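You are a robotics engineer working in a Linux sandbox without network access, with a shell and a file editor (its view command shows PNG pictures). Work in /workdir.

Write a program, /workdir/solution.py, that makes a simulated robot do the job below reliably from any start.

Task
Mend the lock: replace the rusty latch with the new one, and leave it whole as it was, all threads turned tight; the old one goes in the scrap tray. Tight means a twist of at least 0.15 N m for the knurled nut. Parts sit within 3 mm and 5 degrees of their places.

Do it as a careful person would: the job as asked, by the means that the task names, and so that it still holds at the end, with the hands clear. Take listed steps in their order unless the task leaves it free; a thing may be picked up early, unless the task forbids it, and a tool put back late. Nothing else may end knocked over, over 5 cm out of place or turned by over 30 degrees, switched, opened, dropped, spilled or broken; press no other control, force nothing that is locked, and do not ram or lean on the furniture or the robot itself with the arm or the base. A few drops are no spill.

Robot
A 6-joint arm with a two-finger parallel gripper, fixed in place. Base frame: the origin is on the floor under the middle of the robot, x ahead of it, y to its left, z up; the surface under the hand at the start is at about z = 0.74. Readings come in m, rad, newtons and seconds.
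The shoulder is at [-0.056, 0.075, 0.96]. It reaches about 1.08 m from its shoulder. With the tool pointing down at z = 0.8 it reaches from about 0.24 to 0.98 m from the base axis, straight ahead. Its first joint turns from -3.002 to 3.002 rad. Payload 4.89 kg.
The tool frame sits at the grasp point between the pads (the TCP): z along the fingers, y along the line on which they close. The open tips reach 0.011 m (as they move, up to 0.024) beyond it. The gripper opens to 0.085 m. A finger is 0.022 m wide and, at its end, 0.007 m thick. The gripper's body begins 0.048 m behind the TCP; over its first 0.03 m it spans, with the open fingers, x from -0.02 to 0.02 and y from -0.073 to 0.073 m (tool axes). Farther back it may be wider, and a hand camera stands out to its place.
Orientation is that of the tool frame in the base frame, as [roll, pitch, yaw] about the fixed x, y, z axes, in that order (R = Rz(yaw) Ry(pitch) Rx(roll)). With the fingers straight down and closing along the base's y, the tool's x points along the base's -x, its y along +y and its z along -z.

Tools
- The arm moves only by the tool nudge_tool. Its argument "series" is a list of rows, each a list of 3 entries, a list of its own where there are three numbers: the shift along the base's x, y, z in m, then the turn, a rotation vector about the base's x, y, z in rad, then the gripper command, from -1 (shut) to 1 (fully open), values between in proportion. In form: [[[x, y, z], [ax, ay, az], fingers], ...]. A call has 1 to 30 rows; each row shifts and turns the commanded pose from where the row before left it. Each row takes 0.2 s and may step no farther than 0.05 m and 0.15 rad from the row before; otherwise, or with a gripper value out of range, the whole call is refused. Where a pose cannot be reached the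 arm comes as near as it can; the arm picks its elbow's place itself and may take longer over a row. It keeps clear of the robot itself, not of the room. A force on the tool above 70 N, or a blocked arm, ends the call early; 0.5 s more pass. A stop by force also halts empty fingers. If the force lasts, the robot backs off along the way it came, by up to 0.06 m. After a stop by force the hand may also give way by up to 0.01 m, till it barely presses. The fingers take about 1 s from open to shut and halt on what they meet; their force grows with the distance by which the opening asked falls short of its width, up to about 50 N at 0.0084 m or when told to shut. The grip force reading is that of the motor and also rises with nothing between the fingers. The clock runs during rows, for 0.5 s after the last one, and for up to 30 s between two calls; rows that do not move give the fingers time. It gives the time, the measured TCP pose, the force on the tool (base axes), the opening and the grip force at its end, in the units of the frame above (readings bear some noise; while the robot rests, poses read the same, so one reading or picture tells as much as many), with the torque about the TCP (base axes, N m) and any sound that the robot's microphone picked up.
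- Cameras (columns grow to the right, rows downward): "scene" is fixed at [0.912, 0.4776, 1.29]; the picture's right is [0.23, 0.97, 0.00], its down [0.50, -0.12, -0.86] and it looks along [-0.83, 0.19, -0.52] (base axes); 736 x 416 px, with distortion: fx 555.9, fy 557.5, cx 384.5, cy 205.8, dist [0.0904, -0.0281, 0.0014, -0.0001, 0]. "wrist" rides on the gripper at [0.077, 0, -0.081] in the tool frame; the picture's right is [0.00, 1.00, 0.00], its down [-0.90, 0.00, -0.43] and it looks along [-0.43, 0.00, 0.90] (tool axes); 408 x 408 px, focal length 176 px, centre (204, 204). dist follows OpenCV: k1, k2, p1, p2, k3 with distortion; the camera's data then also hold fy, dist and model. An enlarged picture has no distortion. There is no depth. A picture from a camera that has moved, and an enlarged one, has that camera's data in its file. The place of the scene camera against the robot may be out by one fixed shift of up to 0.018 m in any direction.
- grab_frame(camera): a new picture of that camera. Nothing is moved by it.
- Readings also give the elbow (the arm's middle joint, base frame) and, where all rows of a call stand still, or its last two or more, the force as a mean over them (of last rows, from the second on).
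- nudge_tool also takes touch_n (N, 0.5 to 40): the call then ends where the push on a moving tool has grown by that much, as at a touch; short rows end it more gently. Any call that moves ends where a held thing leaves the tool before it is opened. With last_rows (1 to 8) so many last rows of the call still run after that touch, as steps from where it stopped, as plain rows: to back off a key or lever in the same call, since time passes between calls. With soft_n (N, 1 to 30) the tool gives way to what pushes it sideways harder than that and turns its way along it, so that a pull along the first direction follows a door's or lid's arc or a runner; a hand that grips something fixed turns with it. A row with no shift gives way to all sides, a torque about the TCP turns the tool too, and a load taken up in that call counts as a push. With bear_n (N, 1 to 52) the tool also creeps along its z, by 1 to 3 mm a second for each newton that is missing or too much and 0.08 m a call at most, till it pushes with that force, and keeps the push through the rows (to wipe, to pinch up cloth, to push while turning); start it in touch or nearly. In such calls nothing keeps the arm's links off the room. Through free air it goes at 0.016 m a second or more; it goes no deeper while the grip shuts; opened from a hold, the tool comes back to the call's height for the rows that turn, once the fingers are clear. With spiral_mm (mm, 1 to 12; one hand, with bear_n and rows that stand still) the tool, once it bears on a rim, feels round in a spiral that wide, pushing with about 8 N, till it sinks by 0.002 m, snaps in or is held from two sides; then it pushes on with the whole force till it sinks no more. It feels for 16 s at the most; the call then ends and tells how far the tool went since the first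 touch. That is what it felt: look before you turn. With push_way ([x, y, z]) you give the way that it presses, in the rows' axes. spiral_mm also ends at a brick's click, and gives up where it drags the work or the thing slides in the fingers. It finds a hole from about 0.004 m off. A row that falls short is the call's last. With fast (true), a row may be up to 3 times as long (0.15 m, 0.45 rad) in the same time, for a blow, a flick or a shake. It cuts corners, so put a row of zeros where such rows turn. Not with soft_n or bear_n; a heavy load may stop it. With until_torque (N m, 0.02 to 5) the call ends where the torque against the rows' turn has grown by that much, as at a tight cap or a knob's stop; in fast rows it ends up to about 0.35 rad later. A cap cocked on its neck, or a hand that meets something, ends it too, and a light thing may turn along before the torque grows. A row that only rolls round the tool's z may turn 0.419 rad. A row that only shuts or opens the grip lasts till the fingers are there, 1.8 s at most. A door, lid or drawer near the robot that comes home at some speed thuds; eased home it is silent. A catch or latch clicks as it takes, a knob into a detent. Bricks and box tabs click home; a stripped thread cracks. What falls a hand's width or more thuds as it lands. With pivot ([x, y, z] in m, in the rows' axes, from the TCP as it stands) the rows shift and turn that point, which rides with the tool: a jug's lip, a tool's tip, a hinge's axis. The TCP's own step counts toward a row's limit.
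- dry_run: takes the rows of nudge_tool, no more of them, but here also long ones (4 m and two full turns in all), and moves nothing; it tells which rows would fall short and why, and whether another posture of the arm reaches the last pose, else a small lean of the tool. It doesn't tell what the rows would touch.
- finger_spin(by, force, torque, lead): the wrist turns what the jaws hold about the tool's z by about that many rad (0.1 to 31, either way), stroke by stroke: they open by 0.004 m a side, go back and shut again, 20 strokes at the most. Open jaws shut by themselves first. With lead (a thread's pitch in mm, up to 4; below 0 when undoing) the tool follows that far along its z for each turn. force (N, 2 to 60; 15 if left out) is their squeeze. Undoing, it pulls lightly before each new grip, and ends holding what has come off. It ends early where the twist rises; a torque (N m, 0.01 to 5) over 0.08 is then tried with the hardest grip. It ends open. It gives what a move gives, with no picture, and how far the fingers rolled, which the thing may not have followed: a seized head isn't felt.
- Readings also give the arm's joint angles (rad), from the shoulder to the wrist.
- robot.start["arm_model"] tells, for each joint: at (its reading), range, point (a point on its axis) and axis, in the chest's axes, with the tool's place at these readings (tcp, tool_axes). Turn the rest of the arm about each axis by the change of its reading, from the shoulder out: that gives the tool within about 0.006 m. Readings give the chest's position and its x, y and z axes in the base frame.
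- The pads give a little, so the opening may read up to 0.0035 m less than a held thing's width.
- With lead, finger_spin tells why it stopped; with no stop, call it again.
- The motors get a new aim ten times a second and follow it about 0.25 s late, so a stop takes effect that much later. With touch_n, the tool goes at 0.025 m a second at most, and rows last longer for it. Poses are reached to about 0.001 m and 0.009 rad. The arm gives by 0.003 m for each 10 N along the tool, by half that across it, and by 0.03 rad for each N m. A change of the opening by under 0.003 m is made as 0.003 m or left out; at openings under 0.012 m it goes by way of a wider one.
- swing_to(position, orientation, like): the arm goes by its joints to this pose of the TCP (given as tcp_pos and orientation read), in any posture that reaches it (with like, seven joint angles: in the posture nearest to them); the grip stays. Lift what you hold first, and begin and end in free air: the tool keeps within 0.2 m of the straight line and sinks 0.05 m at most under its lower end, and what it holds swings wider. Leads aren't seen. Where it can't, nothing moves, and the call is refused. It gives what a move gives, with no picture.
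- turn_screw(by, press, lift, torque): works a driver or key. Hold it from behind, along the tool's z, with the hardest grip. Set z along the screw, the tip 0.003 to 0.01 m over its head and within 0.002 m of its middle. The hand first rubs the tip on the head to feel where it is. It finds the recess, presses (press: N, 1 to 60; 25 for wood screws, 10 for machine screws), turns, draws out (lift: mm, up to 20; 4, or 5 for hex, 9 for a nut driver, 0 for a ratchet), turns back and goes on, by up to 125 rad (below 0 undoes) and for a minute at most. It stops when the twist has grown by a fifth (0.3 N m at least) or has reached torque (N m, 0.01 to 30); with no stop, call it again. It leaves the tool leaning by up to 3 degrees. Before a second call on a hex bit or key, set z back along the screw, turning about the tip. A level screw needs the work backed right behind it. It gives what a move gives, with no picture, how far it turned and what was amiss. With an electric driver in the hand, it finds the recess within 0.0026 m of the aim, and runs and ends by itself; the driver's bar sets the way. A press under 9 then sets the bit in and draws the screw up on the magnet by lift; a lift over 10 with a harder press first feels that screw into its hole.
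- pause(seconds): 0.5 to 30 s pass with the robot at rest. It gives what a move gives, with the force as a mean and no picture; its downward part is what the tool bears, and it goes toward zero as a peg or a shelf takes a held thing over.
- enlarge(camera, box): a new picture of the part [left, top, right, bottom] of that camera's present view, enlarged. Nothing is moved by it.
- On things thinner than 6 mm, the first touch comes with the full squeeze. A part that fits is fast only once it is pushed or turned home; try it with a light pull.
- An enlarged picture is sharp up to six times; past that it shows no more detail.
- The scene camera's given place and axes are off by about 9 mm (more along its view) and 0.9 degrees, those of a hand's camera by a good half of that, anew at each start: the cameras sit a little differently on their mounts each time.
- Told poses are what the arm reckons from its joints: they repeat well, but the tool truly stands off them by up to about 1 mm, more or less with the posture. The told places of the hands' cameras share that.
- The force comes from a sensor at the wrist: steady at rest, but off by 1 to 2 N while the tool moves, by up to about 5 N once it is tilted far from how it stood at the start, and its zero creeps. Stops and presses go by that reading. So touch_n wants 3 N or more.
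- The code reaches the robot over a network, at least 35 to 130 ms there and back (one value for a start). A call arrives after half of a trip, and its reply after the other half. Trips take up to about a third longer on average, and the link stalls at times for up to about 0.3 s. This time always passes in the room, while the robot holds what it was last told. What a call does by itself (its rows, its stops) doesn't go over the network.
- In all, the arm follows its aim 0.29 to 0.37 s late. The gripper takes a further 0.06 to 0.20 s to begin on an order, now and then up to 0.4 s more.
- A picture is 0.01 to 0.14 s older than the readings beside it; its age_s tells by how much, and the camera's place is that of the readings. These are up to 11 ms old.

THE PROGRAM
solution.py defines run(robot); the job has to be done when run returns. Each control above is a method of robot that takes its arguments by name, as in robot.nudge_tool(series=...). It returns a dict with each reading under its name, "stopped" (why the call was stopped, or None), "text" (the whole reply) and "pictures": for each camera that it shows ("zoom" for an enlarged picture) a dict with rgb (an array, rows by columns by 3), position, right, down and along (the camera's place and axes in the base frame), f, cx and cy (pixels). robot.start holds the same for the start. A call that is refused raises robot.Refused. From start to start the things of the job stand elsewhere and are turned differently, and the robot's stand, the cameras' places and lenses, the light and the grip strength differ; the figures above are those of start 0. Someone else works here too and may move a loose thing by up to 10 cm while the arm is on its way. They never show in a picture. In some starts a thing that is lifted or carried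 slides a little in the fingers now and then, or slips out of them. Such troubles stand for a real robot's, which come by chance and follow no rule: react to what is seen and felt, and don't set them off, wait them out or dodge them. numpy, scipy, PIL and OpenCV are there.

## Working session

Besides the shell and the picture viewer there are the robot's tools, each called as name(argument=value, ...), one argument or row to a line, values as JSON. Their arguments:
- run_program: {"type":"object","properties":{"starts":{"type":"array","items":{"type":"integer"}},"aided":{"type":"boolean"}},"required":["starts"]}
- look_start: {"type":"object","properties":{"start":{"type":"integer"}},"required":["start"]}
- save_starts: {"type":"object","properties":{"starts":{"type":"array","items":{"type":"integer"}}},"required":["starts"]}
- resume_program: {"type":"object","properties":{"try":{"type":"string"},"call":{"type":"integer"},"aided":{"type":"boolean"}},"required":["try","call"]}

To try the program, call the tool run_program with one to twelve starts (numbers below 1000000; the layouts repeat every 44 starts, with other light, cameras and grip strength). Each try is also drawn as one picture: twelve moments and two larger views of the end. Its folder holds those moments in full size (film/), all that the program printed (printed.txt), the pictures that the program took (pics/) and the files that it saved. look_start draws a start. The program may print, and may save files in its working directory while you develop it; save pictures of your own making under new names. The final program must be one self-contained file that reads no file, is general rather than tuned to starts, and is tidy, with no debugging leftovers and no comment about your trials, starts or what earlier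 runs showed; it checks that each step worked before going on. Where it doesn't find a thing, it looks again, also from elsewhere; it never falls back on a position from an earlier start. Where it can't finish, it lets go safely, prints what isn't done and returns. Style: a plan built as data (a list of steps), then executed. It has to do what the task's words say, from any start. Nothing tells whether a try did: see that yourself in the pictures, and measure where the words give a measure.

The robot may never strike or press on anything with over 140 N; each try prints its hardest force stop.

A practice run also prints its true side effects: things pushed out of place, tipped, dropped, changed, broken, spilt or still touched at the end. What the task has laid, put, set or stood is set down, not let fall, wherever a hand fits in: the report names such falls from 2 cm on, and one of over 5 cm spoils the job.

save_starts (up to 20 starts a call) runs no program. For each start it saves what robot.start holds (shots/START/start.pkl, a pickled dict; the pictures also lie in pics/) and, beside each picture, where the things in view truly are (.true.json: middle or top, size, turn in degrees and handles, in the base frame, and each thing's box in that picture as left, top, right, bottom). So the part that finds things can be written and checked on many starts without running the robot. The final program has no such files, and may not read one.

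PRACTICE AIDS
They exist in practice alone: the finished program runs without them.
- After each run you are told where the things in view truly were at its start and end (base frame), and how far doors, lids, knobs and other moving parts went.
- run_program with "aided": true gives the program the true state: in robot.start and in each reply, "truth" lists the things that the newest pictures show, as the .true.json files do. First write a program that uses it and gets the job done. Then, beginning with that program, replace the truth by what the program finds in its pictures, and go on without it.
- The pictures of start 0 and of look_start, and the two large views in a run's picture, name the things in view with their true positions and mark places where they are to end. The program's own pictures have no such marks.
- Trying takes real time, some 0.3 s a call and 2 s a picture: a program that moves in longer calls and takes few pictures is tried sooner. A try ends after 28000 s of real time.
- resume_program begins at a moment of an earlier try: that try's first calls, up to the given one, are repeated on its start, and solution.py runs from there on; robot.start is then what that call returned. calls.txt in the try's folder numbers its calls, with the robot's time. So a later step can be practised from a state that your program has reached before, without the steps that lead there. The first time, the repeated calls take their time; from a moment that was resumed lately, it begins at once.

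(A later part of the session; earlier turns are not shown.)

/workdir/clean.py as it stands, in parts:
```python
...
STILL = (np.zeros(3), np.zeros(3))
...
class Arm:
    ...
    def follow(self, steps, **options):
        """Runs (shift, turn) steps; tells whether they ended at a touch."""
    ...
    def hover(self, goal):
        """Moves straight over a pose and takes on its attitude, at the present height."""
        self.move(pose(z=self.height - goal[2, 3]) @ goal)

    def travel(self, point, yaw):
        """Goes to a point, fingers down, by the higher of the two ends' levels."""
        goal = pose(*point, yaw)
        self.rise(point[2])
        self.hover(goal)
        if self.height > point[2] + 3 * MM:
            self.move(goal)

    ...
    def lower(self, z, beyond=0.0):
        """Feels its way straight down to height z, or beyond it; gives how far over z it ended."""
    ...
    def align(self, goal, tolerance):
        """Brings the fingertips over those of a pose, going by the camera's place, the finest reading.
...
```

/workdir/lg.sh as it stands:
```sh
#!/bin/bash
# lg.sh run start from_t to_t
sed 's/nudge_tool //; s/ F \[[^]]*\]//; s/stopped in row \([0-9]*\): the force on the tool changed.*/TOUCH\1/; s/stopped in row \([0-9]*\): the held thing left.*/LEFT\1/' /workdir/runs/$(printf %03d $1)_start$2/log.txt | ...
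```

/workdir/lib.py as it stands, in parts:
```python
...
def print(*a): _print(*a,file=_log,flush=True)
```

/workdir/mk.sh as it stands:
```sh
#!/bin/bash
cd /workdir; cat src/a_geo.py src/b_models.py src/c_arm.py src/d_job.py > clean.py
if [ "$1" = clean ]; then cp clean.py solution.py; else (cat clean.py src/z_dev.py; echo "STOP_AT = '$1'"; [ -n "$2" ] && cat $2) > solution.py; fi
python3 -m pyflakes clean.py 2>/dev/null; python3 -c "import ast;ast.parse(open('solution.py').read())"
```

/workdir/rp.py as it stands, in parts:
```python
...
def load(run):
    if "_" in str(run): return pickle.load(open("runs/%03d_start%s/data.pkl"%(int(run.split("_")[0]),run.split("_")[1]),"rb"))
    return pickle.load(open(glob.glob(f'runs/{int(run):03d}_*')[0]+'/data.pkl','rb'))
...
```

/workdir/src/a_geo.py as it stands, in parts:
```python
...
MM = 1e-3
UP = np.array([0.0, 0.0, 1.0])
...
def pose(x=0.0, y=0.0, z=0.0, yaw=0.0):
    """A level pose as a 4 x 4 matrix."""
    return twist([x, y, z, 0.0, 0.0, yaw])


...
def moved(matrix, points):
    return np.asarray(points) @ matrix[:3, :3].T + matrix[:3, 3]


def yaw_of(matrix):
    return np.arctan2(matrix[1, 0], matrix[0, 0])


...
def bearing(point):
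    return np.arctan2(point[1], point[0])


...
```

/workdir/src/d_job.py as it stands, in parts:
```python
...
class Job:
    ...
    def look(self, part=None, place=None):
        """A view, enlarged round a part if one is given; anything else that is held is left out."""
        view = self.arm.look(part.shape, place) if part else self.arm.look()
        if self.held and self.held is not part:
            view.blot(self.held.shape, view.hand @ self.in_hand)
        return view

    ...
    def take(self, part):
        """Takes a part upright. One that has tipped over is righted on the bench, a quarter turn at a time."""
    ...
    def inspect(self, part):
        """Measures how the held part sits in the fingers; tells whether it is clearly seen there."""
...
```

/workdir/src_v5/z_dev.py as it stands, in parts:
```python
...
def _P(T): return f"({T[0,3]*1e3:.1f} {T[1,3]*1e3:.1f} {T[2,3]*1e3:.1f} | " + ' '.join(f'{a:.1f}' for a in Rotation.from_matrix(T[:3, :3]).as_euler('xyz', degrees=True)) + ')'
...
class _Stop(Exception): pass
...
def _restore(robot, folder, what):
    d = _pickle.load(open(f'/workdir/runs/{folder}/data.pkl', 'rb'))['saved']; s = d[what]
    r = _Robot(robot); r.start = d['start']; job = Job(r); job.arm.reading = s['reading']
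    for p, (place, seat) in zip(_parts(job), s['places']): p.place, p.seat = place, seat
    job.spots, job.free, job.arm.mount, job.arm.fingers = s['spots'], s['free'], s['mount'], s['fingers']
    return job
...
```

```bash
cd /workdir; for s in 101 103 107 108; do echo "== $s"; ./lg.sh 43 $s | grep -B7 -A7 -E "TROUBLE" | cut -c1-175; done
```

```text
== 101
637.6 fit#25 locate scrap tray [47, 48] 0.80 (268.1 755.9 737.7 | -0.4 -1.4 9.0) 
641.0 fit#26 locate rusty latch [49, 50] 0.98 (268.6 757.0 744.4 | 1.7 -0.5 9.0) 
641.0 STEP fit the new latch call 166 cpu 12
646.9 fit#27 locate new latch [51, 52] 0.94 (255.1 584.7 740.8 | -0.5 -0.2 64.7) 
655.0 173 [257.7 590. 792.2] w 0.0252 
656.3 align 2 [-0.5, -0.8, 2.3] [-0.1, 0.2, 2.3]
659.5 177 [257.4 589. 766.8] w 0.0252 
661.1 TROUBLE the fingers did not close on the new latch
670.7 fit#28 locate new latch [55, 56] 0.28 (253.4 584.4 732.3 | -88.0 6.1 -118.1) 
676.3 search 57 0.90@0.235,0.527 0.43@0.251,0.561 0.39@0.221,0.505
676.3 search 57 0.68@0.237,0.533 0.41@0.251,0.565 0.36@0.219,0.499
676.3 search 57 0.49@0.241,0.539 0.39@0.255,0.567 0.35@0.401,0.621
676.3 fit#29 spot new latch [58] 1.00 (234.5 526.0 740.0 | -0.8 1.3 60.5) 
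678.9 fit#30 confirm new latch [58, 59] 1.00 (234.3 526.1 740.3 | -0.3 0.6 60.6) 
683.9 fit#31 locate new latch [60, 61] 0.94 (234.3 526.1 740.6 | -0.4 -0.3 60.6) 
== 103
538.4 STEP lift the cover off call 102 cpu 10
543.8 fit#18 locate cover [32, 33] 0.91 (355.4 649.8 782.1 | 0.2 0.2 0.1) 
549.1 109 [350. 644.2 837.9] w 0.0412 
550.4 align 2 [-0.9, -0.7, -0.9] [0.1, 0.4, -0.5]
553.7 113 [349.3 643.5 811.7] w 0.0412 
556.9 115 [348.9 643.3 823.1] w 0.0261 
560.4 117 [366.8 515.2 841.5] w 0.0 LEFT5
560.4 TROUBLE it left the fingers
563.0 118 pause [366.9 515.2 841.5] w 0.0 
570.2 fit#19 locate cover [36, 37] 0.04 (364.5 512.9 732.9 | -0.6 0.0 0.9) 
577.4 search 38 0.90@0.353,0.535 0.54@0.355,0.639 0.52@0.401,0.645
577.4 search 38 0.73@0.355,0.529 0.56@0.403,0.627 0.45@0.355,0.631
577.4 search 38 0.65@0.341,0.513 0.52@0.383,0.597 0.43@0.361,0.519
577.4 fit#20 spot cover [39] 0.98 (353.3 536.9 740.0 | -0.1 0.0 0.2) 
579.7 fit#21 confirm cover [39, 40] 0.97 (353.2 536.9 740.1 | -0.1 0.0 0.2) 
--
735.3 239 [381.4 669.3 787. ] w 0.0099 TOUCH14
754.1 fit#34 locate new latch [75, 76] 0.89 (376.3 669.4 762.8 | -0.1 3.0 0.1) 
754.1 STEP put the cover back call 248 cpu 15
759.0 fit#35 locate cover [77, 78] 0.97 (404.2 482.5 740.3 | 0.1 0.3 0.4) 
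766.5 255 [397.8 476.8 795.6] w 0.0412 
766.5 align 1 [0.1, -0.6, 1.6] [0.1, -0.6, 1.6]
769.6 257 [398. 476.9 770.5] w 0.0412 
771.1 TROUBLE the fingers did not close on the cover
779.8 fit#36 locate cover [80, 81] 0.00 (402.5 478.7 746.1 | -0.7 0.8 -1.2) 
786.9 search 82 0.52@0.346,0.632 0.43@0.398,0.380 0.43@0.390,0.592
786.9 search 82 0.48@0.356,0.626 0.42@0.386,0.574 0.39@0.404,0.394
786.9 search 82 0.43@0.384,0.556 0.38@0.324,0.560 0.36@0.344,0.616
786.9 fit#37 spot cover [83] 0.24 (344.2 634.5 745.3 | -1.7 -0.1 11.1) 
786.9 fit#38 spot cover [84] 0.39 (358.1 627.8 762.7 | -0.4 0.6 179.7) 
786.9 fit#39 spot cover [85] 0.49 (396.3 381.8 738.9 | -0.0 0.0 179.8) 
== 107
810.1 fit#35 locate nut [74, 75] 0.07 (457.2 727.8 785.0 | 0.2 0.0 128.0) 
815.4 search 76 0.96@0.431,0.632 0.71@0.487,0.698 0.65@0.531,0.700
815.4 search 76 0.97@0.429,0.634 0.74@0.481,0.694 0.70@0.517,0.696
815.4 search 76 0.97@0.425,0.636 0.80@0.473,0.690 0.75@0.503,0.690
815.4 fit#36 spot nut [77] 1.00 (429.0 631.5 739.5 | 0.7 1.1 0.0) 
817.7 fit#37 confirm nut [77, 78] 1.00 (429.1 631.3 739.8 | 0.3 1.0 0.0) 
822.7 fit#38 locate nut [79, 80] 1.00 (429.5 631.7 739.8 | 0.4 1.0 0.0) 
822.7 TROUBLE the nut is not down and tight
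827.0 fit#39 locate nut [81, 82] 0.98 (429.3 631.0 741.1 | -1.0 1.0 0.1) 
835.0 293 [429.2 631.1 793. ] w 0.0356 
835.0 align 1 [0.1, 0.2, 2.9] [0.1, 0.2, 2.9]
838.1 295 [429.6 631.3 767.7] w 0.0356 
841.1 297 [429.3 631.5 776.4] w 0.022 
845.6 fit#40 inspect nut [84] 0.96 (458.4 722.3 811.3 | -0.4 0.5 2.0) hand (-0.3 -0.2 -26.7 | -0.7 0.5 -55.7) 
849.5 302 [458. 722.2 820.2] w 0.022 
== 108
886.6 tighten 0.31 [-0.03, 0.1, 0.06, 0.04, -0.02, 0.13, 0.22, 0.29] grip 43.5
899.4 fit#35 locate nut [78, 79] 0.96 (409.2 672.5 783.8 | 0.5 -0.3 50.1) 
899.4 STEP screw the second nut tight call 272 cpu 16
903.7 fit#36 locate nut [80, 81] 1.00 (331.6 475.1 739.9 | 1.6 -0.6 149.7) 
911.2 279 [332.3 475.2 792.5] w 0.036 
913.5 align 3 [-1.2, 0.4, -3.8] [0.6, -0.6, -3.7]
916.6 285 [330.7 476.7 766.3] w 0.036 
918.1 TROUBLE the fingers did not close on the nut
928.8 fit#37 locate nut [85, 86] 0.00 (330.9 475.4 739.1 | 1.7 -0.5 149.7) 
936.7 search 87 1.00@0.382,0.507 0.38@0.306,0.325 0.27@0.480,0.507
936.7 search 87 0.96@0.374,0.499 0.46@0.310,0.333 0.32@0.384,0.333
936.7 search 87 0.79@0.366,0.491 0.51@0.420,0.611 0.46@0.314,0.343
936.7 fit#38 spot nut [88] 1.00 (382.1 507.6 738.4 | -0.1 0.1 0.0) 
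938.4 fit#39 confirm nut [88, 89] 1.00 (380.8 506.0 742.0 | -1.7 0.8 0.0) 
945.0 fit#40 locate nut [90, 91] 1.00 (381.3 507.3 737.9 | 0.1 0.4 0.0) 
```

```bash
cd /workdir; ./lg.sh 43 107 740 812 | cut -c1-230; grep -n -i "finger_spin" runs/043_start107/calls.txt | cut -c1-300 | tail -12; echo; ./lg.sh 43 103 786.9 860 | cut -c1-150 | head -50
```

```text
741.4 236 [576. 617.7 766.5] w 0.0361 
744.3 238 [576. 617.8 775.1] w 0.022 
749.2 fit#34 inspect nut [71] 0.94 (457.6 721.4 811.4 | 1.0 -0.1 159.5) hand (-0.8 -0.2 -26.0 | 0.9 -0.2 102.0) 
753.1 243 [458.4 722.5 820.1] w 0.022 
754.4 align 2 [-0.5, 0.8, 3.0] [-0.3, -0.2, 2.8]
755.9 247 [458.4 722.8 816.6] w 0.022 TOUCH4
777.5 248 finger_spin [457.5 723.9 817.6] w 0.0 the grip shut on nothing ['fingers rolled: 2.793']
778.5 249 pause [457.5 723.9 817.6] w 0.0 
799.9 tighten 0.03 [0.0, 0.02, 0.02, 0.01, 0.02, 0.02, 0.03, 0.0, 0.01, 0.03, 0.02, 0.03, 0.01, 0.01, 0.01, 0.02] grip 35.8
810.1 fit#35 locate nut [74, 75] 0.07 (457.2 727.8 785.0 | 0.2 0.0 128.0) 
54:54 215.4 s finger_spin
55:55 275.7 s finger_spin
81:81 387.6 s finger_spin
82:82 450.8 s finger_spin
83:83 497.7 s finger_spin
248:248 777.5 s finger_spin
307:307 917.1 s finger_spin
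308:308 981.3 s finger_spin
309:309 1007.2 s finger_spin
351:351 1134.2 s finger_spin
352:352 1198.4 s finger_spin
353:353 1224.3 s finger_spin

786.9 search 82 0.52@0.346,0.632 0.43@0.398,0.380 0.43@0.390,0.592
786.9 search 82 0.48@0.356,0.626 0.42@0.386,0.574 0.39@0.404,0.394
786.9 search 82 0.43@0.384,0.556 0.38@0.324,0.560 0.36@0.344,0.616
786.9 fit#37 spot cover [83] 0.24 (344.2 634.5 745.3 | -1.7 -0.1 11.1) 
786.9 fit#38 spot cover [84] 0.39 (358.1 627.8 762.7 | -0.4 0.6 179.7) 
786.9 fit#39 spot cover [85] 0.49 (396.3 381.8 738.9 | -0.0 0.0 179.8) 
786.9 fit#40 spot cover [86] 0.18 (389.2 586.3 747.1 | -3.4 -2.0 145.1) 
786.9 fit#41 spot cover [87] 0.21 (383.3 556.6 787.4 | -1.3 4.3 105.1) 
786.9 fit#42 spot cover [88] 0.20 (388.9 581.4 756.3 | -0.0 0.5 120.2) 
793.0 search 89 0.54@0.340,0.640 0.49@0.412,0.382 0.47@0.398,0.640
793.0 search 89 0.51@0.398,0.610 0.48@0.358,0.628 0.45@0.400,0.630
793.0 search 89 0.54@0.392,0.598 0.44@0.362,0.640 0.42@0.344,0.616
793.0 fit#43 spot cover [90] 0.20 (339.2 645.5 733.0 | -2.4 -1.8 -42.9) 
793.0 fit#44 spot cover [91] 0.55 (394.5 593.6 807.3 | 3.8 1.8 179.1) 
793.0 fit#45 spot cover [92] 0.22 (399.7 614.4 753.6 | 3.0 1.0 -148.8) 
793.0 fit#46 spot cover [93] 0.99 (412.3 381.9 740.3 | 1.3 -0.1 -0.1) 
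796.6 fit#47 confirm cover [93, 94] 0.96 (412.2 381.9 739.5 | 0.4 -0.4 -0.1) 
803.7 fit#48 locate cover [95, 96] 0.98 (412.1 382.6 740.1 | 0.0 0.2 -0.1) 
811.8 292 [406.5 377.1 794.6] w 0.0328 
813.1 align 2 [-0.7, -0.6, -1.4] [0.2, -0.0, -1.5]
816.2 296 [405.3 376.3 769.8] w 0.0328 
819.4 298 [405.2 376.2 781.8] w 0.0261 
825.3 fit#49 inspect cover [99] 0.97 (355.3 650.7 811.8 | 0.3 -0.0 -0.2) hand (6.6 6.1 -29.6 | 0.1 -0.1 -0.1) 
829.4 303 [349.2 643.8 822.8] w 0.0261 
834.8 align 5 [-0.5, -0.3, -2.7] [-0.4, -0.1, -2.5]
837.6 313 [348. 643.6 811.9] w 0.0261 TOUCH10
846.9 fit#50 locate cover [105, 106] 0.85 (354.7 649.9 782.3 | 0.2 0.2 0.4) 
846.9 STEP screw the first nut tight call 321 cpu 19
852.5 fit#51 locate nut [107, 108] 1.00 (243.3 461.6 741.3 | 2.3 0.7 139.7) 
```

```bash
cd /workdir; cat > solution.py <<'E'
import numpy as np
def run(robot):
    def show(tag):
        r = robot.grab_frame(camera='wrist')
        print(tag, [(t['centre'], t['yaw'], t['tilt']) for t in r.get('truth', []) if 'nut' in t['name']])
    show('start')
    r = robot.finger_spin(by=31, force=15, torque=0.25, lead=0.8)
    print(r['text'][:900])
    show('after')
E
```

```text
(no output)
```

resume_program(
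  try="043_start107",
  call=247,
  aided=true,
)

```text
start 107: the program ran to its end; ended at 821 s after 3 calls; force stops 0; side effects: none; picture: runs/044_start107/film.png
truly, at the start (base frame, m): new latch middle [0.189, 0.648, 0.748], turned -34.0 degrees; lock cover middle [0.505, 0.75, 0.794], turned 0.0 degrees; knurled nut middle [0.458, 0.722, 0.791], turned 0.0 degrees; knurled nut middle [0.549, 0.747, 0.791], turned 0.0 degrees; rusty latch middle [0.526, 0.769, 0.769], turned 0.0 degrees; scrap tray top [0.297, 0.788, 0.744], turned 152.0 degrees
truly, at the end (base frame, m): new latch middle [0.526, 0.769, 0.769], turned 0.0 degrees; lock cover middle [0.505, 0.751, 0.794], turned 0.0 degrees; knurled nut middle [0.458, 0.722, 0.794], turned 171.0 degrees; knurled nut middle [0.341, 0.581, 0.746], turned -32.0 degrees; rusty latch middle [0.297, 0.791, 0.752], turned 152.0 degrees; scrap tray top [0.297, 0.788, 0.744], turned 152.0 degrees; scrap tray middle [0.297, 0.788, 0.751], turned 152.0 degrees; shank middle [0.703, 0.74, 0.779], turned 0.0 degrees; leaflet middle [0.385, 1.037, 0.873], turned -7.0 degrees; parts board middle [0.755, 0.79, 0.767], turned 0.0 degrees; leather sole middle [0.755, 0.849, 0.779], turned 0.0 degrees; cork filler middle [0.809, 0.741, 0.762], turned 0.0 degrees
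start [([0.458, 0.722, 0.796], 149.0, 0), ([0.341, 0.581, 0.746], -32.0, 0)]
time: 821.2
tcp_pos: [0.4579, 0.7219, 0.817]
orientation: [3.133, 0.012, 1.365]
ft_force: [0.8, -0.5, -1.2]
mean force: [0.64, -0.39, -1.3]
wrist_torque: [0.07, 0.08, 0.02]
gripper_width: 0.0328
grip_force: 0.0
joint angles: [0.908, 0.967, 0.0, 0.972, 1.932, 1.583, 2.684]
elbow: [0.27, 0.2801, 1.2011]
chest position: [0.0001, 0.0001, 0.9599]
chest axes: [[1.0, 0.0, 0.0], [0.0, 1.0, 0.0], [0.0, 0.0, 1.0]]
fingers rolled: 18.5
strokes: 7
after [([0.458, 0.722, 0.794], 171.0, 0), ([0.341, 0.581, 0.746], -32.0, 0)]
```

```bash
cd /workdir; cat > solution.py <<'E'
import numpy as np
def run(robot):
    print(robot.start['text'][:900])
    print([(t['centre'], t['yaw'], t['tilt']) for t in robot.start.get('truth', []) if 'nut' in t['name']])
    r = robot.grab_frame(camera='scene')
    print([(t['centre'], t['yaw'], t['tilt']) for t in r.get('truth', []) if 'nut' in t['name']])
E
```

```text
(no output)
```

resume_program(
  try="043_start107",
  call=248,
  aided=true,
)

```text
start 107: the program ran to its end; ended at 778 s after 1 calls; force stops 0; side effects: none; picture: runs/045_start107/film.png
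truly, at the start (base frame, m): new latch middle [0.189, 0.648, 0.748], turned -34.0 degrees; lock cover middle [0.505, 0.75, 0.794], turned 0.0 degrees; knurled nut middle [0.458, 0.722, 0.791], turned 0.0 degrees; knurled nut middle [0.549, 0.747, 0.791], turned 0.0 degrees; rusty latch middle [0.526, 0.769, 0.769], turned 0.0 degrees; scrap tray top [0.297, 0.788, 0.744], turned 152.0 degrees
truly, at the end (base frame, m): new latch middle [0.526, 0.769, 0.769], turned 0.0 degrees; lock cover middle [0.504, 0.751, 0.794], turned 0.0 degrees; knurled nut middle [0.43, 0.632, 0.746], turned 71.0 degrees; knurled nut middle [0.341, 0.581, 0.746], turned -32.0 degrees; rusty latch middle [0.297, 0.791, 0.752], turned 152.0 degrees; scrap tray top [0.297, 0.788, 0.744], turned 152.0 degrees; scrap tray middle [0.297, 0.788, 0.751], turned 152.0 degrees; shank middle [0.703, 0.74, 0.779], turned 0.0 degrees; leaflet middle [0.385, 1.037, 0.873], turned -7.0 degrees; parts board middle [0.755, 0.79, 0.767], turned 0.0 degrees; leather sole middle [0.755, 0.849, 0.779], turned 0.0 degrees; cork filler middle [0.809, 0.741, 0.762], turned 0.0 degrees
time: 777.5
tcp_pos: [0.4576, 0.724, 0.8173]
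orientation: [3.142, 0.0, -1.788]
ft_force: [0.6, 0.3, -1.0]
mean force: [0.63, 0.15, -1.07]
wrist_torque: [-0.02, 0.06, 0.0]
gripper_width: 0.0
grip_force: 35.6
joint angles: [0.906, 0.967, 0.0, 0.974, 1.941, 1.571, -0.45]
elbow: [0.2701, 0.28, 1.201]
chest position: [0.0001, 0.0001, 0.9599]
chest axes: [[1.0, 0.0, 0.0], [0.0, 1.0, 0.0], [0.0, 0.0, 1.0]]
fingers rolled: 2.793
strokes: 2
stopped: the grip shut on nothing
[([0.43, 0.632, 0.746], 71.0, 0), ([0.341, 0.581, 0.746], -32.0, 0)]
[([0.43, 0.632, 0.746], 71.0, 0), ([0.341, 0.581, 0.746], -32.0, 0)]
```

```bash
cd /workdir; cat > solution.py <<'E'
import numpy as np
def run(robot):
    def show(tag, r):
        print(tag, r['time'], r['tcp_pos'], r['gripper_width'], r['stopped'], [l for l in r['text'].split('\n') if l.startswith(('fingers', 'strokes', 'sound', 'heard'))])
        r = robot.grab_frame(camera='wrist')
        print('   ', [(t['centre'], t['yaw'], t['tilt']) for t in r.get('truth', []) if 'nut' in t['name']])
    show('a', robot.finger_spin(by=31, force=15, torque=0.25, lead=0.8))
E
./lg.sh 43 107 | grep -E "LEFT|TROUBLE|search" | head; ls runs/043_start107/film | tr '\n' ' '
```

```text
0.0 search 0 0.68@0.524,0.744 0.50@0.520,0.716 0.45@0.524,0.952
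8.9 search 1 0.87@0.508,0.755 0.47@0.505,0.722 0.41@0.373,1.013
59.0 search 12 0.74@0.190,0.648 0.44@0.435,0.747 0.36@0.217,0.631
64.5 search 15 0.92@0.295,0.788 0.62@0.273,0.798 0.61@0.317,0.777
815.4 search 76 0.96@0.431,0.632 0.71@0.487,0.698 0.65@0.531,0.700
815.4 search 76 0.97@0.429,0.634 0.74@0.481,0.694 0.70@0.517,0.696
815.4 search 76 0.97@0.425,0.636 0.80@0.473,0.690 0.75@0.503,0.690
822.7 TROUBLE the nut is not down and tight
00_0s.png 01_16s.png 02_45s.png 03_63s.png 04_83s.png 05_276s.png 06_451s.png 07_557s.png 08_653s.png 09_777s.png 10_1035s.png 11_1248s.png 
```

resume_program(
  try="043_start107",
  call=247,
  aided=true,
)

```text
start 107: the program ran to its end; ended at 777 s after 2 calls; force stops 0; side effects: none; picture: runs/046_start107/film.png
truly, at the start (base frame, m): new latch middle [0.189, 0.648, 0.748], turned -34.0 degrees; lock cover middle [0.505, 0.75, 0.794], turned 0.0 degrees; knurled nut middle [0.458, 0.722, 0.791], turned 0.0 degrees; knurled nut middle [0.549, 0.747, 0.791], turned 0.0 degrees; rusty latch middle [0.526, 0.769, 0.769], turned 0.0 degrees; scrap tray top [0.297, 0.788, 0.744], turned 152.0 degrees
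truly, at the end (base frame, m): new latch middle [0.526, 0.769, 0.769], turned 0.0 degrees; lock cover middle [0.504, 0.751, 0.794], turned 0.0 degrees; knurled nut middle [0.387, 0.769, 0.746], turned -117.0 degrees; knurled nut middle [0.341, 0.581, 0.746], turned -32.0 degrees; rusty latch middle [0.296, 0.792, 0.752], turned 152.0 degrees; scrap tray top [0.296, 0.789, 0.744], turned 153.0 degrees; scrap tray middle [0.296, 0.789, 0.751], turned 153.0 degrees; shank middle [0.703, 0.74, 0.779], turned 0.0 degrees; leaflet middle [0.385, 1.037, 0.873], turned -7.0 degrees; parts board middle [0.755, 0.79, 0.767], turned 0.0 degrees; leather sole middle [0.755, 0.849, 0.779], turned 0.0 degrees; cork filler middle [0.809, 0.741, 0.762], turned 0.0 degrees
a 777.3 [0.458, 0.7235, 0.8171] 0.0 the grip shut on nothing ['fingers rolled: 2.793', 'strokes: 2']
    [([0.387, 0.769, 0.746], -117.0, 0), ([0.341, 0.581, 0.746], -32.0, 0)]
```

```bash
cd /workdir; cat > solution.py <<'E'
import numpy as np
def run(robot):
    print(robot.start['text'][:700])
    def show(tag, r):
        print(tag, r['time'], r['tcp_pos'], r['orientation'], r['gripper_width'], r['ft_force'], r['stopped'], [l for l in r['text'].split('\n') if l.startswith(('fingers', 'strokes', 'sound', 'heard'))])
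        r = robot.enlarge(camera='wrist', box=[150, 190, 258, 298])
        print('   ', [(t['centre'], t['yaw'], t['tilt']) for t in r.get('truth', []) if 'nut' in t['name']])
    show('a', robot.finger_spin(by=2.79, force=15, torque=0.25, lead=0.8))
    show('b', robot.finger_spin(by=2.79, force=15, torque=0.25, lead=0.8))
E
cat runs/046_start107/calls.txt | tail -3
```

```text
247 755.9 s nudge_tool
248 777.3 s finger_spin
249 777.4 s grab_frame
```

resume_program(
  try="043_start107",
  call=247,
  aided=true,
)

```text
start 107: the program ran to its end; ended at 781 s after 4 calls; force stops 0; side effects: lock nut is still touched; picture: runs/047_start107/film.png
truly, at the start (base frame, m): new latch middle [0.189, 0.648, 0.748], turned -34.0 degrees; lock cover middle [0.505, 0.75, 0.794], turned 0.0 degrees; knurled nut middle [0.458, 0.722, 0.791], turned 0.0 degrees; knurled nut middle [0.549, 0.747, 0.791], turned 0.0 degrees; rusty latch middle [0.526, 0.769, 0.769], turned 0.0 degrees; scrap tray top [0.297, 0.788, 0.744], turned 152.0 degrees
truly, at the end (base frame, m): new latch middle [0.526, 0.769, 0.769], turned 0.0 degrees; lock cover middle [0.505, 0.751, 0.794], turned 0.0 degrees; knurled nut middle [0.448, 0.722, 0.796], turned 108.0 degrees; knurled nut middle [0.341, 0.581, 0.746], turned -32.0 degrees; rusty latch middle [0.297, 0.791, 0.752], turned 152.0 degrees; scrap tray top [0.297, 0.788, 0.744], turned 152.0 degrees; scrap tray middle [0.297, 0.788, 0.751], turned 152.0 degrees; shank middle [0.703, 0.74, 0.779], turned 0.0 degrees; leaflet middle [0.385, 1.037, 0.873], turned -7.0 degrees; parts board middle [0.755, 0.79, 0.767], turned 0.0 degrees; leather sole middle [0.755, 0.849, 0.779], turned 0.0 degrees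; cork filler middle [0.809, 0.741, 0.762], turned 0.0 degrees
time: 755.9
tcp_pos: [0.4586, 0.7228, 0.8163]
orientation: [-3.138, 0.005, -2.138]
ft_force: [1.6, -1.0, -4.6]
wrist_torque: [0.0, 0.07, 0.04]
gripper_width: 0.022
grip_force: 43.3
joint angles: [0.904, 0.963, 0.0, 0.986, 1.955, 1.573, -0.099]
elbow: [0.2699, 0.2791, 1.2031]
joints allow a turn about the tool's z of: [3.142, -2.967]
chest position: [0.0002, 0.0001, 0.9599]
chest axes: [[1.0, 0.0, -0.0001], [0.0, 1.0, 0.0], [0.0001, 0.0, 1.0]]
stopped in row 4: the force on the tool changed by as much as was asked; the commanded pose now lies on the row's line, as far along as the tool got
a 764.4 [0.4575, 0.7237, 0.8202] [3.136, -0.005, 1.363] 0.0328 [0.8, 0.1, -1.2] None ['fingers rolled: 2.793', 'strokes: 2']
    [([0.457, 0.726, 0.794], 17.0, 37), ([0.341, 0.581, 0.746], -32.0, 0)]
b 780.4 [0.4556, 0.7222, 0.8288] [3.133, -0.002, -2.827] 0.0 [0.3, 0.1, -0.8] the grip shut on nothing ['fingers rolled: 0.0', 'strokes: 0']
    [([0.448, 0.722, 0.796], 108.0, 91), ([0.341, 0.581, 0.746], -32.0, 0)]
```

```bash
cd /workdir; ./lg.sh 43 107 | grep -E "calibrate|nut \[" | cut -c1-170 | sed -n '6,9p;16,22p'; cat > solution.py <<'E'
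import numpy as np
def run(robot):
    Z = [0, 0, 0]
    def show(tag, r, pic=True):
        s = ''
        if pic:
            g = robot.grab_frame(camera='wrist')
            s = [(t['centre'], t['yaw'], t['tilt']) for t in g.get('truth', []) if 'nut' in t['name'] and t['centre'][2] > .77]
        print(tag, r['time'], r['tcp_pos'], r['gripper_width'], r['ft_force'], r['wrist_torque'], (r['stopped'] or '')[:30], s)
        return r
    r = robot.start
    for k in range(5):
        show(f'turn{k}', robot.nudge_tool(series=[[Z, [0, 0, -0.125], -1]] * 4 + [[Z, Z, -1]] * 2))
        z0 = r['tcp_pos'][2]
        r = show('  pull', robot.nudge_tool(series=[[[0, 0, .001], Z, -1]] * 6, touch_n=8))
        if r['stopped']: break
        r = show('  down', robot.nudge_tool(series=[[[0, 0, -.0012], Z, -1]] * 9, touch_n=4))
E
```

```text
35.6 fit#6 calibrate lock [7, 8] 0.90 (504.9 749.8 782.0 | -0.1 0.0 -0.4) mount [ 0.4 -4.1 -2.4 1. -3.6 1.6] 
40.2 fit#7 calibrate lock [8, 9] 0.90 (504.9 749.8 782.0 | -0.1 0.0 -0.4) mount [ 0.4 -4.1 -2.4 1. -3.7 1.5] 
73.5 fit#12 locate nut [18, 19] 0.92 (458.2 721.4 785.2 | -0.9 -1.2 -0.4) 
281.8 fit#13 inspect nut [21] 1.00 (577.8 617.6 810.4 | -0.1 0.3 149.0) hand (-0.8 -0.3 -26.7 | -0.1 0.1 -58.0) 
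810.1 fit#35 locate nut [74, 75] 0.07 (457.2 727.8 785.0 | 0.2 0.0 128.0) 
815.4 fit#36 spot nut [77] 1.00 (429.0 631.5 739.5 | 0.7 1.1 0.0) 
817.7 fit#37 confirm nut [77, 78] 1.00 (429.1 631.3 739.8 | 0.3 1.0 0.0) 
822.7 fit#38 locate nut [79, 80] 1.00 (429.5 631.7 739.8 | 0.4 1.0 0.0) 
827.0 fit#39 locate nut [81, 82] 0.98 (429.3 631.0 741.1 | -1.0 1.0 0.1) 
845.6 fit#40 inspect nut [84] 0.96 (458.4 722.3 811.3 | -0.4 0.5 2.0) hand (-0.3 -0.2 -26.7 | -0.7 0.5 -55.7) 
1036.5 fit#41 locate nut [87, 88] 0.96 (457.6 720.9 786.2 | 0.1 -0.7 -125.8) 
```

resume_program(
  try="043_start107",
  call=247,
  aided=true,
)

```text
start 107: the program ran to its end; ended at 766 s after 10 calls; force stops 0; side effects: lock nut is still touched; picture: runs/048_start107/film.png
truly, at the start (base frame, m): new latch middle [0.189, 0.648, 0.748], turned -34.0 degrees; lock cover middle [0.505, 0.75, 0.794], turned 0.0 degrees; knurled nut middle [0.458, 0.722, 0.791], turned 0.0 degrees; knurled nut middle [0.549, 0.747, 0.791], turned 0.0 degrees; rusty latch middle [0.526, 0.769, 0.769], turned 0.0 degrees; scrap tray top [0.297, 0.788, 0.744], turned 152.0 degrees
truly, at the end (base frame, m): new latch middle [0.526, 0.769, 0.769], turned 0.0 degrees; lock cover middle [0.505, 0.751, 0.794], turned 0.0 degrees; knurled nut middle [0.458, 0.722, 0.796], turned 88.0 degrees; knurled nut middle [0.341, 0.581, 0.746], turned -32.0 degrees; rusty latch middle [0.297, 0.791, 0.752], turned 152.0 degrees; scrap tray middle [0.297, 0.788, 0.751], turned 152.0 degrees; shank middle [0.703, 0.74, 0.779], turned 0.0 degrees; leaflet middle [0.385, 1.037, 0.873], turned -7.0 degrees; parts board middle [0.755, 0.79, 0.767], turned 0.0 degrees; leather sole middle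 [0.755, 0.849, 0.779], turned 0.0 degrees; cork filler middle [0.809, 0.741, 0.762], turned 0.0 degrees
turn0 757.9 [0.4587, 0.7227, 0.8184] 0.022 [2.8, -1.4, -1.3] [-0.07, 0.04, 0.01]  [([0.458, 0.722, 0.797], 120.0, 1)]
  pull 760.0 [0.4576, 0.7234, 0.8243] 0.022 [0.7, 0.1, -1.6] [0.02, 0.07, 0.0]  [([0.457, 0.723, 0.803], 120.0, 1)]
  down 762.0 [0.4585, 0.7222, 0.8185] 0.022 [1.0, -1.1, -1.1] [-0.05, 0.04, 0.02] stopped in row 7: the force on [([0.458, 0.722, 0.796], 117.0, 0)]
turn1 764.0 [0.4585, 0.7221, 0.8184] 0.022 [1.1, -4.8, -0.9] [0.01, 0.07, 0.03]  [([0.458, 0.722, 0.796], 88.0, 0)]
  pull 766.0 [0.4585, 0.7221, 0.8184] 0.022 [0.7, -0.6, -1.8] [-0.02, 0.06, 0.02] stopped in row 6: the force on [([0.458, 0.722, 0.796], 88.0, 0)]
```

```bash
cd /workdir; cat d7.py | head -40; cat drill_lib.py | head -50; grep STEP runs/043_start107/log.txt
```

```text
def scenario(robot):
    job = _restore(robot, '029_start57', 'screw the first nut tight'); L = job.lock.place[:3, 3]; nut = job.nuts[0]
    for off in ((-40, -56), (-73, -20), (5, -56), (20, -10), (-30, -78), (-95, -10)):
        if not _drop(job, nut, L + np.r_[off, 0] * MM): break
        if not attempt(job, 'take', job.take, nut): break
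        _L('TAKEN', _P(job.in_hand))
    attempt(job, 'screw', job.screw_on, nut); attempt(job, 'clear', job.withdraw)

def _drop(job, part, point, yaw=None, tilt=(0, 0)):
    arm = job.arm
    if not attempt(job, 'drill: take ' + part.name, job.pick, part): return False
    try:
        H = pose(*point[:2], job.carrying_height(), yaw_of(arm.hand) if yaw is None else yaw - yaw_of(job.in_hand))
        H[:2, 3] -= (H @ job.in_hand)[:2, 3] - point[:2]
        arm.travel(H[:3, 3], yaw_of(H))
        if any(tilt): arm.move(pose(z=.03) @ H @ turned(*tilt))
        arm.set_opening(part.width + 0.012)
    except Dropped: pass
    _L('DROP', part.name, np.round((point[:2] - job.lock.place[:2, 3]) * 1e3)); job.recover(Dropped('drill'))
    arm.look(); _L('  truth', [(t['name'], t['centre'], t['yaw'], t['tilt']) for t in _state['truth'] or [] if part.name.split()[0] in t['name'] and np.linalg.norm(t['centre'][:2] - point[:2]) < .12])
    return True
   0.0 STEP find the lock call 0 cpu 0
  11.2 STEP calibrate the wrist camera call 7 cpu 3
  40.2 STEP find the new latch and the scrap tray call 24 cpu 5
  66.2 STEP unscrew the first nut and lay it aside call 42 cpu 7
 306.2 STEP unscrew the second nut and lay it aside call 71 cpu 8
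 528.5 STEP lift the cover off call 99 cpu 9
 567.2 STEP put the rusty latch in the scrap tray call 123 cpu 10
 626.5 STEP fit the new latch call 164 cpu 12
 678.9 STEP put the cover back call 191 cpu 13
 725.7 STEP screw the first nut tight call 227 cpu 14
1036.5 STEP screw the second nut tight call 328 cpu 18
1243.2 STEP get the hand clear call 365 cpu 19
```

```bash
cd /workdir; cat > d8.py <<'E'
def _try(job, nut, x, y, angle, yaw=0.0, bear=False):
    arm = job.arm; target = nut.seat @ pose(z=nut.entry)
    g = lambda: pose(*moved(target, [x * MM, y * MM, 0]), bearing(target[:3, 3]) + yaw) @ pose(*-job.in_hand[:3, 3])
    arm.travel(np.r_[g()[:2, 3], g()[2, 3] + 0.012], yaw_of(g())); job.inspect(nut); s = g()
    arm.hover(s); arm.lower(s[2, 3] + 3 * MM); arm.align(s, 0.4 * MM); over = arm.lower(s[2, 3], beyond=4 * MM)
    v = arm.look(); est = moved(np.linalg.inv(target), (v.hand @ job.in_hand)[:3, 3])
    n = max(1, int(np.ceil(angle / 0.15)))
    if angle: arm.follow([(STILL[0], -angle / n * UP)] * n + [STILL], **(dict(bear_n=4) if bear else {}))
    F = arm.reading['ft_force']; z = arm.height
    caught = arm.follow([(MM * UP, STILL[1])] * 7, touch_n=6)
    print(f'x {x} y {y} yaw {yaw} angle {angle} bear {bear}: est {np.round(est*1e3,1)} over {over*1e3:.1f} F {F} rose {(arm.height-z)*1e3:.1f} caught {caught}')
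    if caught:
        for _ in range(8):
            arm.follow([(STILL[0], 0.15 * UP)] * 4 + [STILL])
            if not arm.follow([(MM * UP, STILL[1])] * 7, touch_n=6): break
        else: print('not freed'); raise _Stop()
def scenario(robot):
    job = _restore(robot, '043_start107', 'screw the first nut tight'); nut = job.nuts[0]
    job.take(nut); print(_P(job.in_hand))
    for a in (0, 0.15, 0.3, 0.6, 1.2): _try(job, nut, 0, 0, a)
    for yaw in (-1.5, -.75, .75, 1.5): _try(job, nut, 0, 0, 0.6, yaw)
    for x, y in ((.7, 0), (1.4, 0), (-.7, 0), (-1.4, 0), (0, .7), (0, 1.4), (0, -.7), (0, -1.4)): _try(job, nut, x, y, 0.6)
E
./mk.sh '' d8.py
```

```text
(no output)
```

resume_program(
  try="043_start107",
  call=227,
  aided=true,
)

```text
start 107: the program crashed; ended at 948 s after 181 calls; force stops 0; side effects: none; picture: runs/049_start107/film.png
truly, at the start (base frame, m): new latch middle [0.189, 0.648, 0.748], turned -34.0 degrees; lock cover middle [0.505, 0.75, 0.794], turned 0.0 degrees; knurled nut middle [0.458, 0.722, 0.791], turned 0.0 degrees; knurled nut middle [0.549, 0.747, 0.791], turned 0.0 degrees; rusty latch middle [0.526, 0.769, 0.769], turned 0.0 degrees; scrap tray top [0.297, 0.788, 0.744], turned 152.0 degrees
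truly, at the end (base frame, m): new latch middle [0.526, 0.769, 0.769], turned 0.0 degrees; lock cover middle [0.505, 0.751, 0.794], turned 0.0 degrees; knurled nut middle [0.389, 0.771, 0.751], turned 50.0 degrees; knurled nut middle [0.341, 0.581, 0.746], turned -32.0 degrees; rusty latch middle [0.296, 0.792, 0.752], turned 152.0 degrees; scrap tray top [0.297, 0.789, 0.744], turned 153.0 degrees; scrap tray middle [0.297, 0.789, 0.751], turned 153.0 degrees; shank middle [0.703, 0.74, 0.779], turned 0.0 degrees; leaflet middle [0.385, 1.037, 0.873], turned -7.0 degrees; parts board middle [0.755, 0.79, 0.767], turned 0.0 degrees; leather sole middle [0.755, 0.849, 0.779], turned 0.0 degrees; cork filler middle [0.809, 0.741, 0.762], turned 0.0 degrees
1 F [3.3, -1.8, -1.0] rose 0.0 caught True
x 0 y 0 yaw 0.0 angle 0.3 bear False: est [ 0.7 -0.3  1.7] over 1.6 F [3.6, -2.4, -1.2] rose 0.0 caught True
x 0 y 0 yaw 0.0 angle 0.6 bear False: est [-0.4 -1.5  1.8] over 1.8 F [2.7, -9.4, 0.3] rose 0.0 caught True
x 0 y 0 yaw 0.0 angle 1.2 bear False: est [ 0.2 -0.1  2.7] over 2.4 F [0.8, 0.1, -1.2] rose 7.5 caught False
x 0 y 0 yaw -1.5 angle 0.6 bear False: est [-0.2  0.1  2.1] over 2.3 F [0.6, -0.1, -1.0] rose 6.8 caught False
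x 0 y 0 yaw -0.75 angle 0.6 bear False: est [0.2 0.4 2. ] over 2.1 F [0.7, -0.2, -1.6] rose 6.7 caught False
x 0 y 0 yaw 0.75 angle 0.6 bear False: est [ 0.  -0.   2.7] over 2.5 F [0.7, 0.0, -1.1] rose 7.0 caught False
x 0 y 0 yaw 1.5 angle 0.6 bear False: est [-0.1  0.2  2.4] over 2.4 F [0.3, -0.3, -1.5] rose 7.0 caught False
x 0.7 y 0 yaw 0.0 angle 0.6 bear False: est [ 0.7 -0.3  2.4] over 2.6 F [0.4, -0.2, -1.1] rose 7.1 caught False
x 1.4 y 0 yaw 0.0 angle 0.6 bear False: est [ 1.  -0.1  0.8] over 0.8 F [2.2, -9.3, -0.4] rose 0.0 caught True
x -0.7 y 0 yaw 0.0 angle 0.6 bear False: est [ 0.1 -1.3  0.3] over 0.1 F [6.7, -12.4, -0.4] rose 0.0 caught True
Traceback (most recent call last):
  File "solution.py", line 1246, in run
    try: scenario(robot)
         ~~~~~~~~^^^^^^^
  File "solution.py", line 1272, in scenario
    for x, y in ((.7, 0), (1.4, 0), (-.7, 0), (-1.4, 0), (0, .7), (0, 1.4), (0, -.7), (0, -1.4)): _try(job, nut, x, y, 0.6)
                                                                                                  ~~~~^^^^^^^^^^^^^^^^^^^^^
  File "solution.py", line 1255, in _try
    arm.hover(s); arm.lower(s[2, 3] + 3 * MM); arm.align(s, 0.4 * MM); over = arm.lower(s[2, 3], beyond=4 * MM)
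                                               ~~~~~~~~~^^^^^^^^^^^^^
  File "solution.py", line 1213, in _al
    try: _align(s, goal, tol)
         ~~~~~~^^^^^^^^^^^^^^
  File "solution.py", line 569, in align
    self.follow([(error, lean + turn * UP), STILL])
    ~~~~~~~~~~~^^^^^^^^^^^^^^^^^^^^^^^^^^^^^^^^^^^^
  File "solution.py", line 487, in follow
    stopped = self.call(self.robot.nudge_tool, series=rows[first:first + 30], **options)
  File "solution.py", line 480, in call
    raise Dropped('it left the fingers')
<run_path>.Dropped: it left the fingers
```

```bash
cd /workdir; head -5 runs/049_start107/printed.txt; ./lg.sh 49 107 | cut -c1-150 | sed -n '7,200p' | grep -v "fit#" | head -90
```

```text
(-0.5 -0.0 -26.5 | 2.1 -0.4 102.1)
x 0 y 0 yaw 0.0 angle 0 bear False: est [ 0.5 -0.4  1.1] over 1.0 F [3.0, -1.0, -1.4] rose 7.0 caught False
x 0 y 0 yaw 0.0 angle 0.15 bear False: est [ 0.6 -0.6  1.1] over 1.1 F [3.3, -1.8, -1.0] rose 0.0 caught True
x 0 y 0 yaw 0.0 angle 0.3 bear False: est [ 0.7 -0.3  1.7] over 1.6 F [3.6, -2.4, -1.2] rose 0.0 caught True
x 0 y 0 yaw 0.0 angle 0.6 bear False: est [-0.4 -1.5  1.8] over 1.8 F [2.7, -9.4, 0.3] rose 0.0 caught True
753.9 17 [458.6 722.7 821.1] w 0.022 
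755.2 align 2 [-1.0, 0.6, 0.2] [0.4, -0.1, 0.2]
756.6 21 [458.6 722.5 818.4] w 0.022 TOUCH4
758.9 23 [457.1 723.5 825.4] w 0.022 
764.7 28 [458.5 723.9 821.3] w 0.022 
764.7 align 1 [-0.0, 0.4, 0.3] [-0.0, 0.4, 0.3]
766.2 30 [459.1 723.8 819.2] w 0.0211 TOUCH4
769.2 33 [459.4 723.7 819.2] w 0.0211 TOUCH5
773.2 35 [457.9 723.5 826.4] w 0.022 
780.1 40 [459.6 724.1 822.7] w 0.022 
781.5 align 2 [-0.2, 1.2, 5.3] [0.2, -0.1, -3.2]
783.1 44 [459.8 724.8 820.9] w 0.022 TOUCH5
786.3 47 [460.6 724.3 820.9] w 0.022 TOUCH5
790.2 49 [459.3 725.8 827.6] w 0.022 
796.6 54 [460. 726.1 822.9] w 0.022 
799.2 align 3 [0.6, 1.4, 0.4] [-0.1, 0.2, 0.3]
800.7 60 [460.6 725.8 821.2] w 0.0216 TOUCH4
804.2 63 [462.3 723.8 821. ] w 0.0216 TOUCH5
807.6 65 [460.4 726. 821.1] w 0.0216 TOUCH5
811.6 67 [462.4 723.7 828. ] w 0.0216 
818.8 72 [460.7 727.6 823.2] w 0.0216 
818.8 align 1 [-0.0, 0.1, -0.8] [-0.0, 0.1, -0.8]
820.5 74 [461.1 727.8 822.8] w 0.0211 TOUCH5
825.3 77 [461.1 727.8 829.8] w 0.0211 
830.2 81 [462.9 719.9 824. ] w 0.0211 
830.2 align 1 [0.3, -0.2, -0.8] [0.3, -0.2, -0.8]
831.9 83 [463.3 720. 822.7] w 0.0211 TOUCH5
835.9 86 [463.1 719.8 829.7] w 0.0211 
843.4 90 [463.1 723.7 823.5] w 0.0211 
848.5 align 5 [0.4, 0.4, -3.2] [0.1, -0.5, -3.2]
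850.3 100 [463.6 724.7 822.5] w 0.0211 TOUCH5
854.4 103 [463.5 724.5 829.5] w 0.0211 
863.8 107 [456.5 727.9 823.1] w 0.0211 
867.7 align 4 [-0.4, 0.4, 4.9] [0.5, -0.1, 5.0]
869.3 115 [456.6 728.1 822.9] w 0.0211 TOUCH4
873.4 118 [456.5 728. 829.7] w 0.0211 
881.2 122 [452.5 726.1 823.3] w 0.0211 
881.2 align 1 [0.1, -0.1, -3.5] [0.1, -0.1, -3.5]
882.8 124 [452.6 726.2 822.8] w 0.0211 TOUCH4
886.9 127 [452.4 725.7 829.4] w 0.0211 
894.9 132 [461.3 727.5 823.3] w 0.0211 
894.9 align 1 [0.1, 0.4, 0.5] [0.1, 0.4, 0.5]
896.5 134 [461.4 727.5 823. ] w 0.0211 TOUCH4
900.5 137 [461.3 727.3 829.9] w 0.0211 
906.6 141 [462.2 727.4 822.7] w 0.0211 
911.8 align 5 [-0.0, 0.7, -1.4] [-0.4, -0.4, 7.1]
913.3 151 [461.7 728. 821.2] w 0.0209 TOUCH4
916.9 154 [464.4 724.8 821.2] w 0.0209 TOUCH5
920.8 156 [464.2 724.9 828.5] w 0.0209 
926.7 161 [461.2 728.1 824.2] w 0.0209 
930.5 align 4 [-0.1, 0.8, 0.3] [0.1, -0.5, 0.2]
932.2 169 [461.8 728. 821.5] w 0.0209 TOUCH5
935.8 172 [464.3 724.9 821.5] w 0.0209 TOUCH5
939.7 174 [464.6 725.3 828.2] w 0.0209 
946.2 179 [458.3 731.4 825.4] w 0.0103 TOUCH8
947.6 181 [463.6 728.6 825.2] w 0.0 LEFT2
947.6 align 1 [2.9, -1.3, 1.7] [2.9, -1.3, 1.7]
```

```bash
cd /workdir; cat > st.py <<'E'
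import pickle, glob, numpy as np, re
rows = []
for f in sorted(glob.glob('runs/04[23]_start*/data.pkl') + glob.glob('runs/029_start*/data.pkl')):
    d = pickle.load(open(f, 'rb')); pl = d['saved']['get the hand clear']['places']
    log = open(f.replace('data.pkl', 'log.txt')).read()
    for k in (0, 1):
        place, seat = pl[5 + k]; a = seat[:3, 3]
        near = [x['out'][0][:3, 3] for x in d['fits'] if x['name'] == 'nut' and x['who'] == 'locate' and x['out'][1] > .7 and np.linalg.norm(x['out'][0][:3, 3] - a) < .004]
        b, c = near[0], near[-1]
        lock = pl[0][0][:3, 3]; true = np.array([round((lock[0] - .005) / .05) * .05 + .005, round(lock[1] / .05) * .05, .785]) + np.r_[[(-47.1, -28.1), (44.1, -3.1)][k], 0] / 1e3
        h = np.arctan2(a[1], a[0]); R = np.array([[np.cos(h), np.sin(h), 0], [-np.sin(h), np.cos(h), 0], [0, 0, 1]])
        rows.append(np.r_[R @ (a - true), R @ (b - a), R @ (c - a)] * 1e3)
rows = np.array(rows); np.set_printoptions(precision=2, suppress=True, linewidth=150)
print(len(rows)); print('a-true, b-a, c-a'); print('mean', rows.mean(0)); print('std ', rows.std(0)); print('max ', np.abs(rows).max(0))
print('b-c std', (rows[:, 3:6] - rows[:, 6:]).std(0))
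for j in (3, 6): print('x vs z slope', np.polyfit(rows[:, j + 2], rows[:, j], 1), 'resid', np.std(rows[:, j] - np.polyval(np.polyfit(rows[:, j + 2], rows[:, j], 1), rows[:, j + 2])))
cx = lambda j: rows[:, j] + 0.55 * rows[:, j + 2]
print('corrected x: mean', cx(3).mean(), cx(6).mean(), 'std', cx(3).std(), cx(6).std(), 'b-c', (cx(3) - cx(6)).std())
print('b - true std', (rows[:, :3] + rows[:, 3:6]).std(0))
E
python3 st.py
```

```text
66
a-true, b-a, c-a
mean [ 0.05 -0.05  0.   -0.15 -0.02  0.4  -0.08  0.08  0.28]
std  [0.4  0.53 0.   0.46 0.27 0.66 0.34 0.26 0.59]
max  [0.89 1.35 0.   1.27 0.85 1.94 1.02 0.77 1.98]
b-c std [0.48 0.17 0.76]
x vs z slope [-0.61  0.09] resid 0.23224578565181406
x vs z slope [-0.45  0.04] resid 0.20957680528888825
corrected x: mean 0.07066196989702767 0.07260721858188016 std 0.23543118370959776 0.21764740618054343 b-c 0.17458110635519625
b - true std [0.51 0.58 0.66]
```

```bash
cd /workdir; for s in 102 104 106; do echo "== $s"; ./lg.sh 43 $s | grep -v search | grep -B3 -A4 -E "TROUBLE" | cut -c1-150; done
```

```text
== 102
262.6 54 finger_spin [407.6 621.4 822.3] w 0.0216 it has come off its thread and is still held ['fingers rolled: -9.425']
264.9 56 [407.7 621.4 831.3] w 0.0216 
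267.8 58 [303.7 544.3 838. ] w 0.0 LEFT5
267.8 TROUBLE it left the fingers
270.4 59 pause [303.6 544.3 838. ] w 0.0 
284.0 fit#13 locate nut [21, 22] 0.03 (304.2 545.9 740.3 | 0.3 0.0 140.2) 
289.4 fit#14 spot nut [24] 1.00 (341.5 389.4 743.5 | 2.0 1.3 0.0) 
291.5 fit#15 confirm nut [24, 25] 1.00 (342.9 386.9 739.8 | 0.3 -0.4 -0.0) 
== 104
585.7 align 2 [-2.4, -0.2, 4.4] [0.1, -0.2, 4.5]
588.7 147 [528.4 768.4 786.2] w 0.0149 
592.4 149 [528.7 768.5 811.1] w 0.0 LEFT8
592.4 TROUBLE it left the fingers
595.0 150 pause [528.7 768.5 811. ] w 0.0 
602.7 fit#23 locate rusty latch [45, 46] 0.96 (525.4 768.6 761.6 | 1.6 0.1 -0.3) 
606.7 fit#24 locate rusty latch [47, 48] 0.98 (525.7 768.5 760.8 | 0.5 -0.6 -0.4) 
613.4 164 [531.3 768. 812.3] w 0.0152 
== 106
214.8 54 finger_spin [357.9 772.2 815.7] w 0.032 ['fingers rolled: -12.566']
260.6 55 finger_spin [358.3 772.3 821.7] w 0.0208 it has come off its thread and is still held ['fingers rolled: -9.425']
263.3 57 [358.4 772.4 831.1] w 0.0 LEFT3
263.3 TROUBLE it left the fingers
265.9 58 pause [358.3 772.4 831. ] w 0.0 
281.2 fit#13 locate nut [21, 22] 0.30 (357.6 778.8 751.3 | 90.8 0.1 0.2) 
286.6 fit#14 spot nut [24] 0.52 (386.4 747.3 763.3 | 93.1 0.2 -88.6) 
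286.6 fit#15 spot nut [25] 0.55 (378.8 741.9 801.0 | 96.8 -0.1 -88.8) 
--
672.1 align 2 [0.2, 0.3, -5.4] [0.3, 0.2, 3.1]
675.3 178 [430.8 818.5 788.1] w 0.0148 
679.0 180 [430.8 818.9 812.4] w 0.0 LEFT8
679.0 TROUBLE it left the fingers
681.6 181 pause [430.8 818.9 812.3] w 0.0 
689.6 fit#33 locate rusty latch [58, 59] 0.95 (426.0 819.4 762.2 | 1.4 0.1 0.7) 
693.8 fit#34 locate rusty latch [60, 61] 0.96 (426.1 819.5 762.0 | 1.4 -0.0 0.7) 
700.6 195 [431.9 818.4 813.8] w 0.0148 
--
758.0 233 [240.1 699.8 766.7] w 0.0252 
762.0 235 [239.8 699.6 790.6] w 0.01 
763.8 236 [239.7 699.7 818.1] w 0.0 LEFT7
763.8 TROUBLE it left the fingers
766.4 237 pause [239.7 699.7 818.1] w 0.0 
774.4 fit#40 locate new latch [74, 75] 0.99 (239.5 694.1 740.7 | -0.4 -0.2 80.5) 
782.8 247 [240.5 699.8 792. ] w 0.0252 
782.8 align 1 [0.1, -0.3, -2.4] [0.1, -0.3, -2.4]
```

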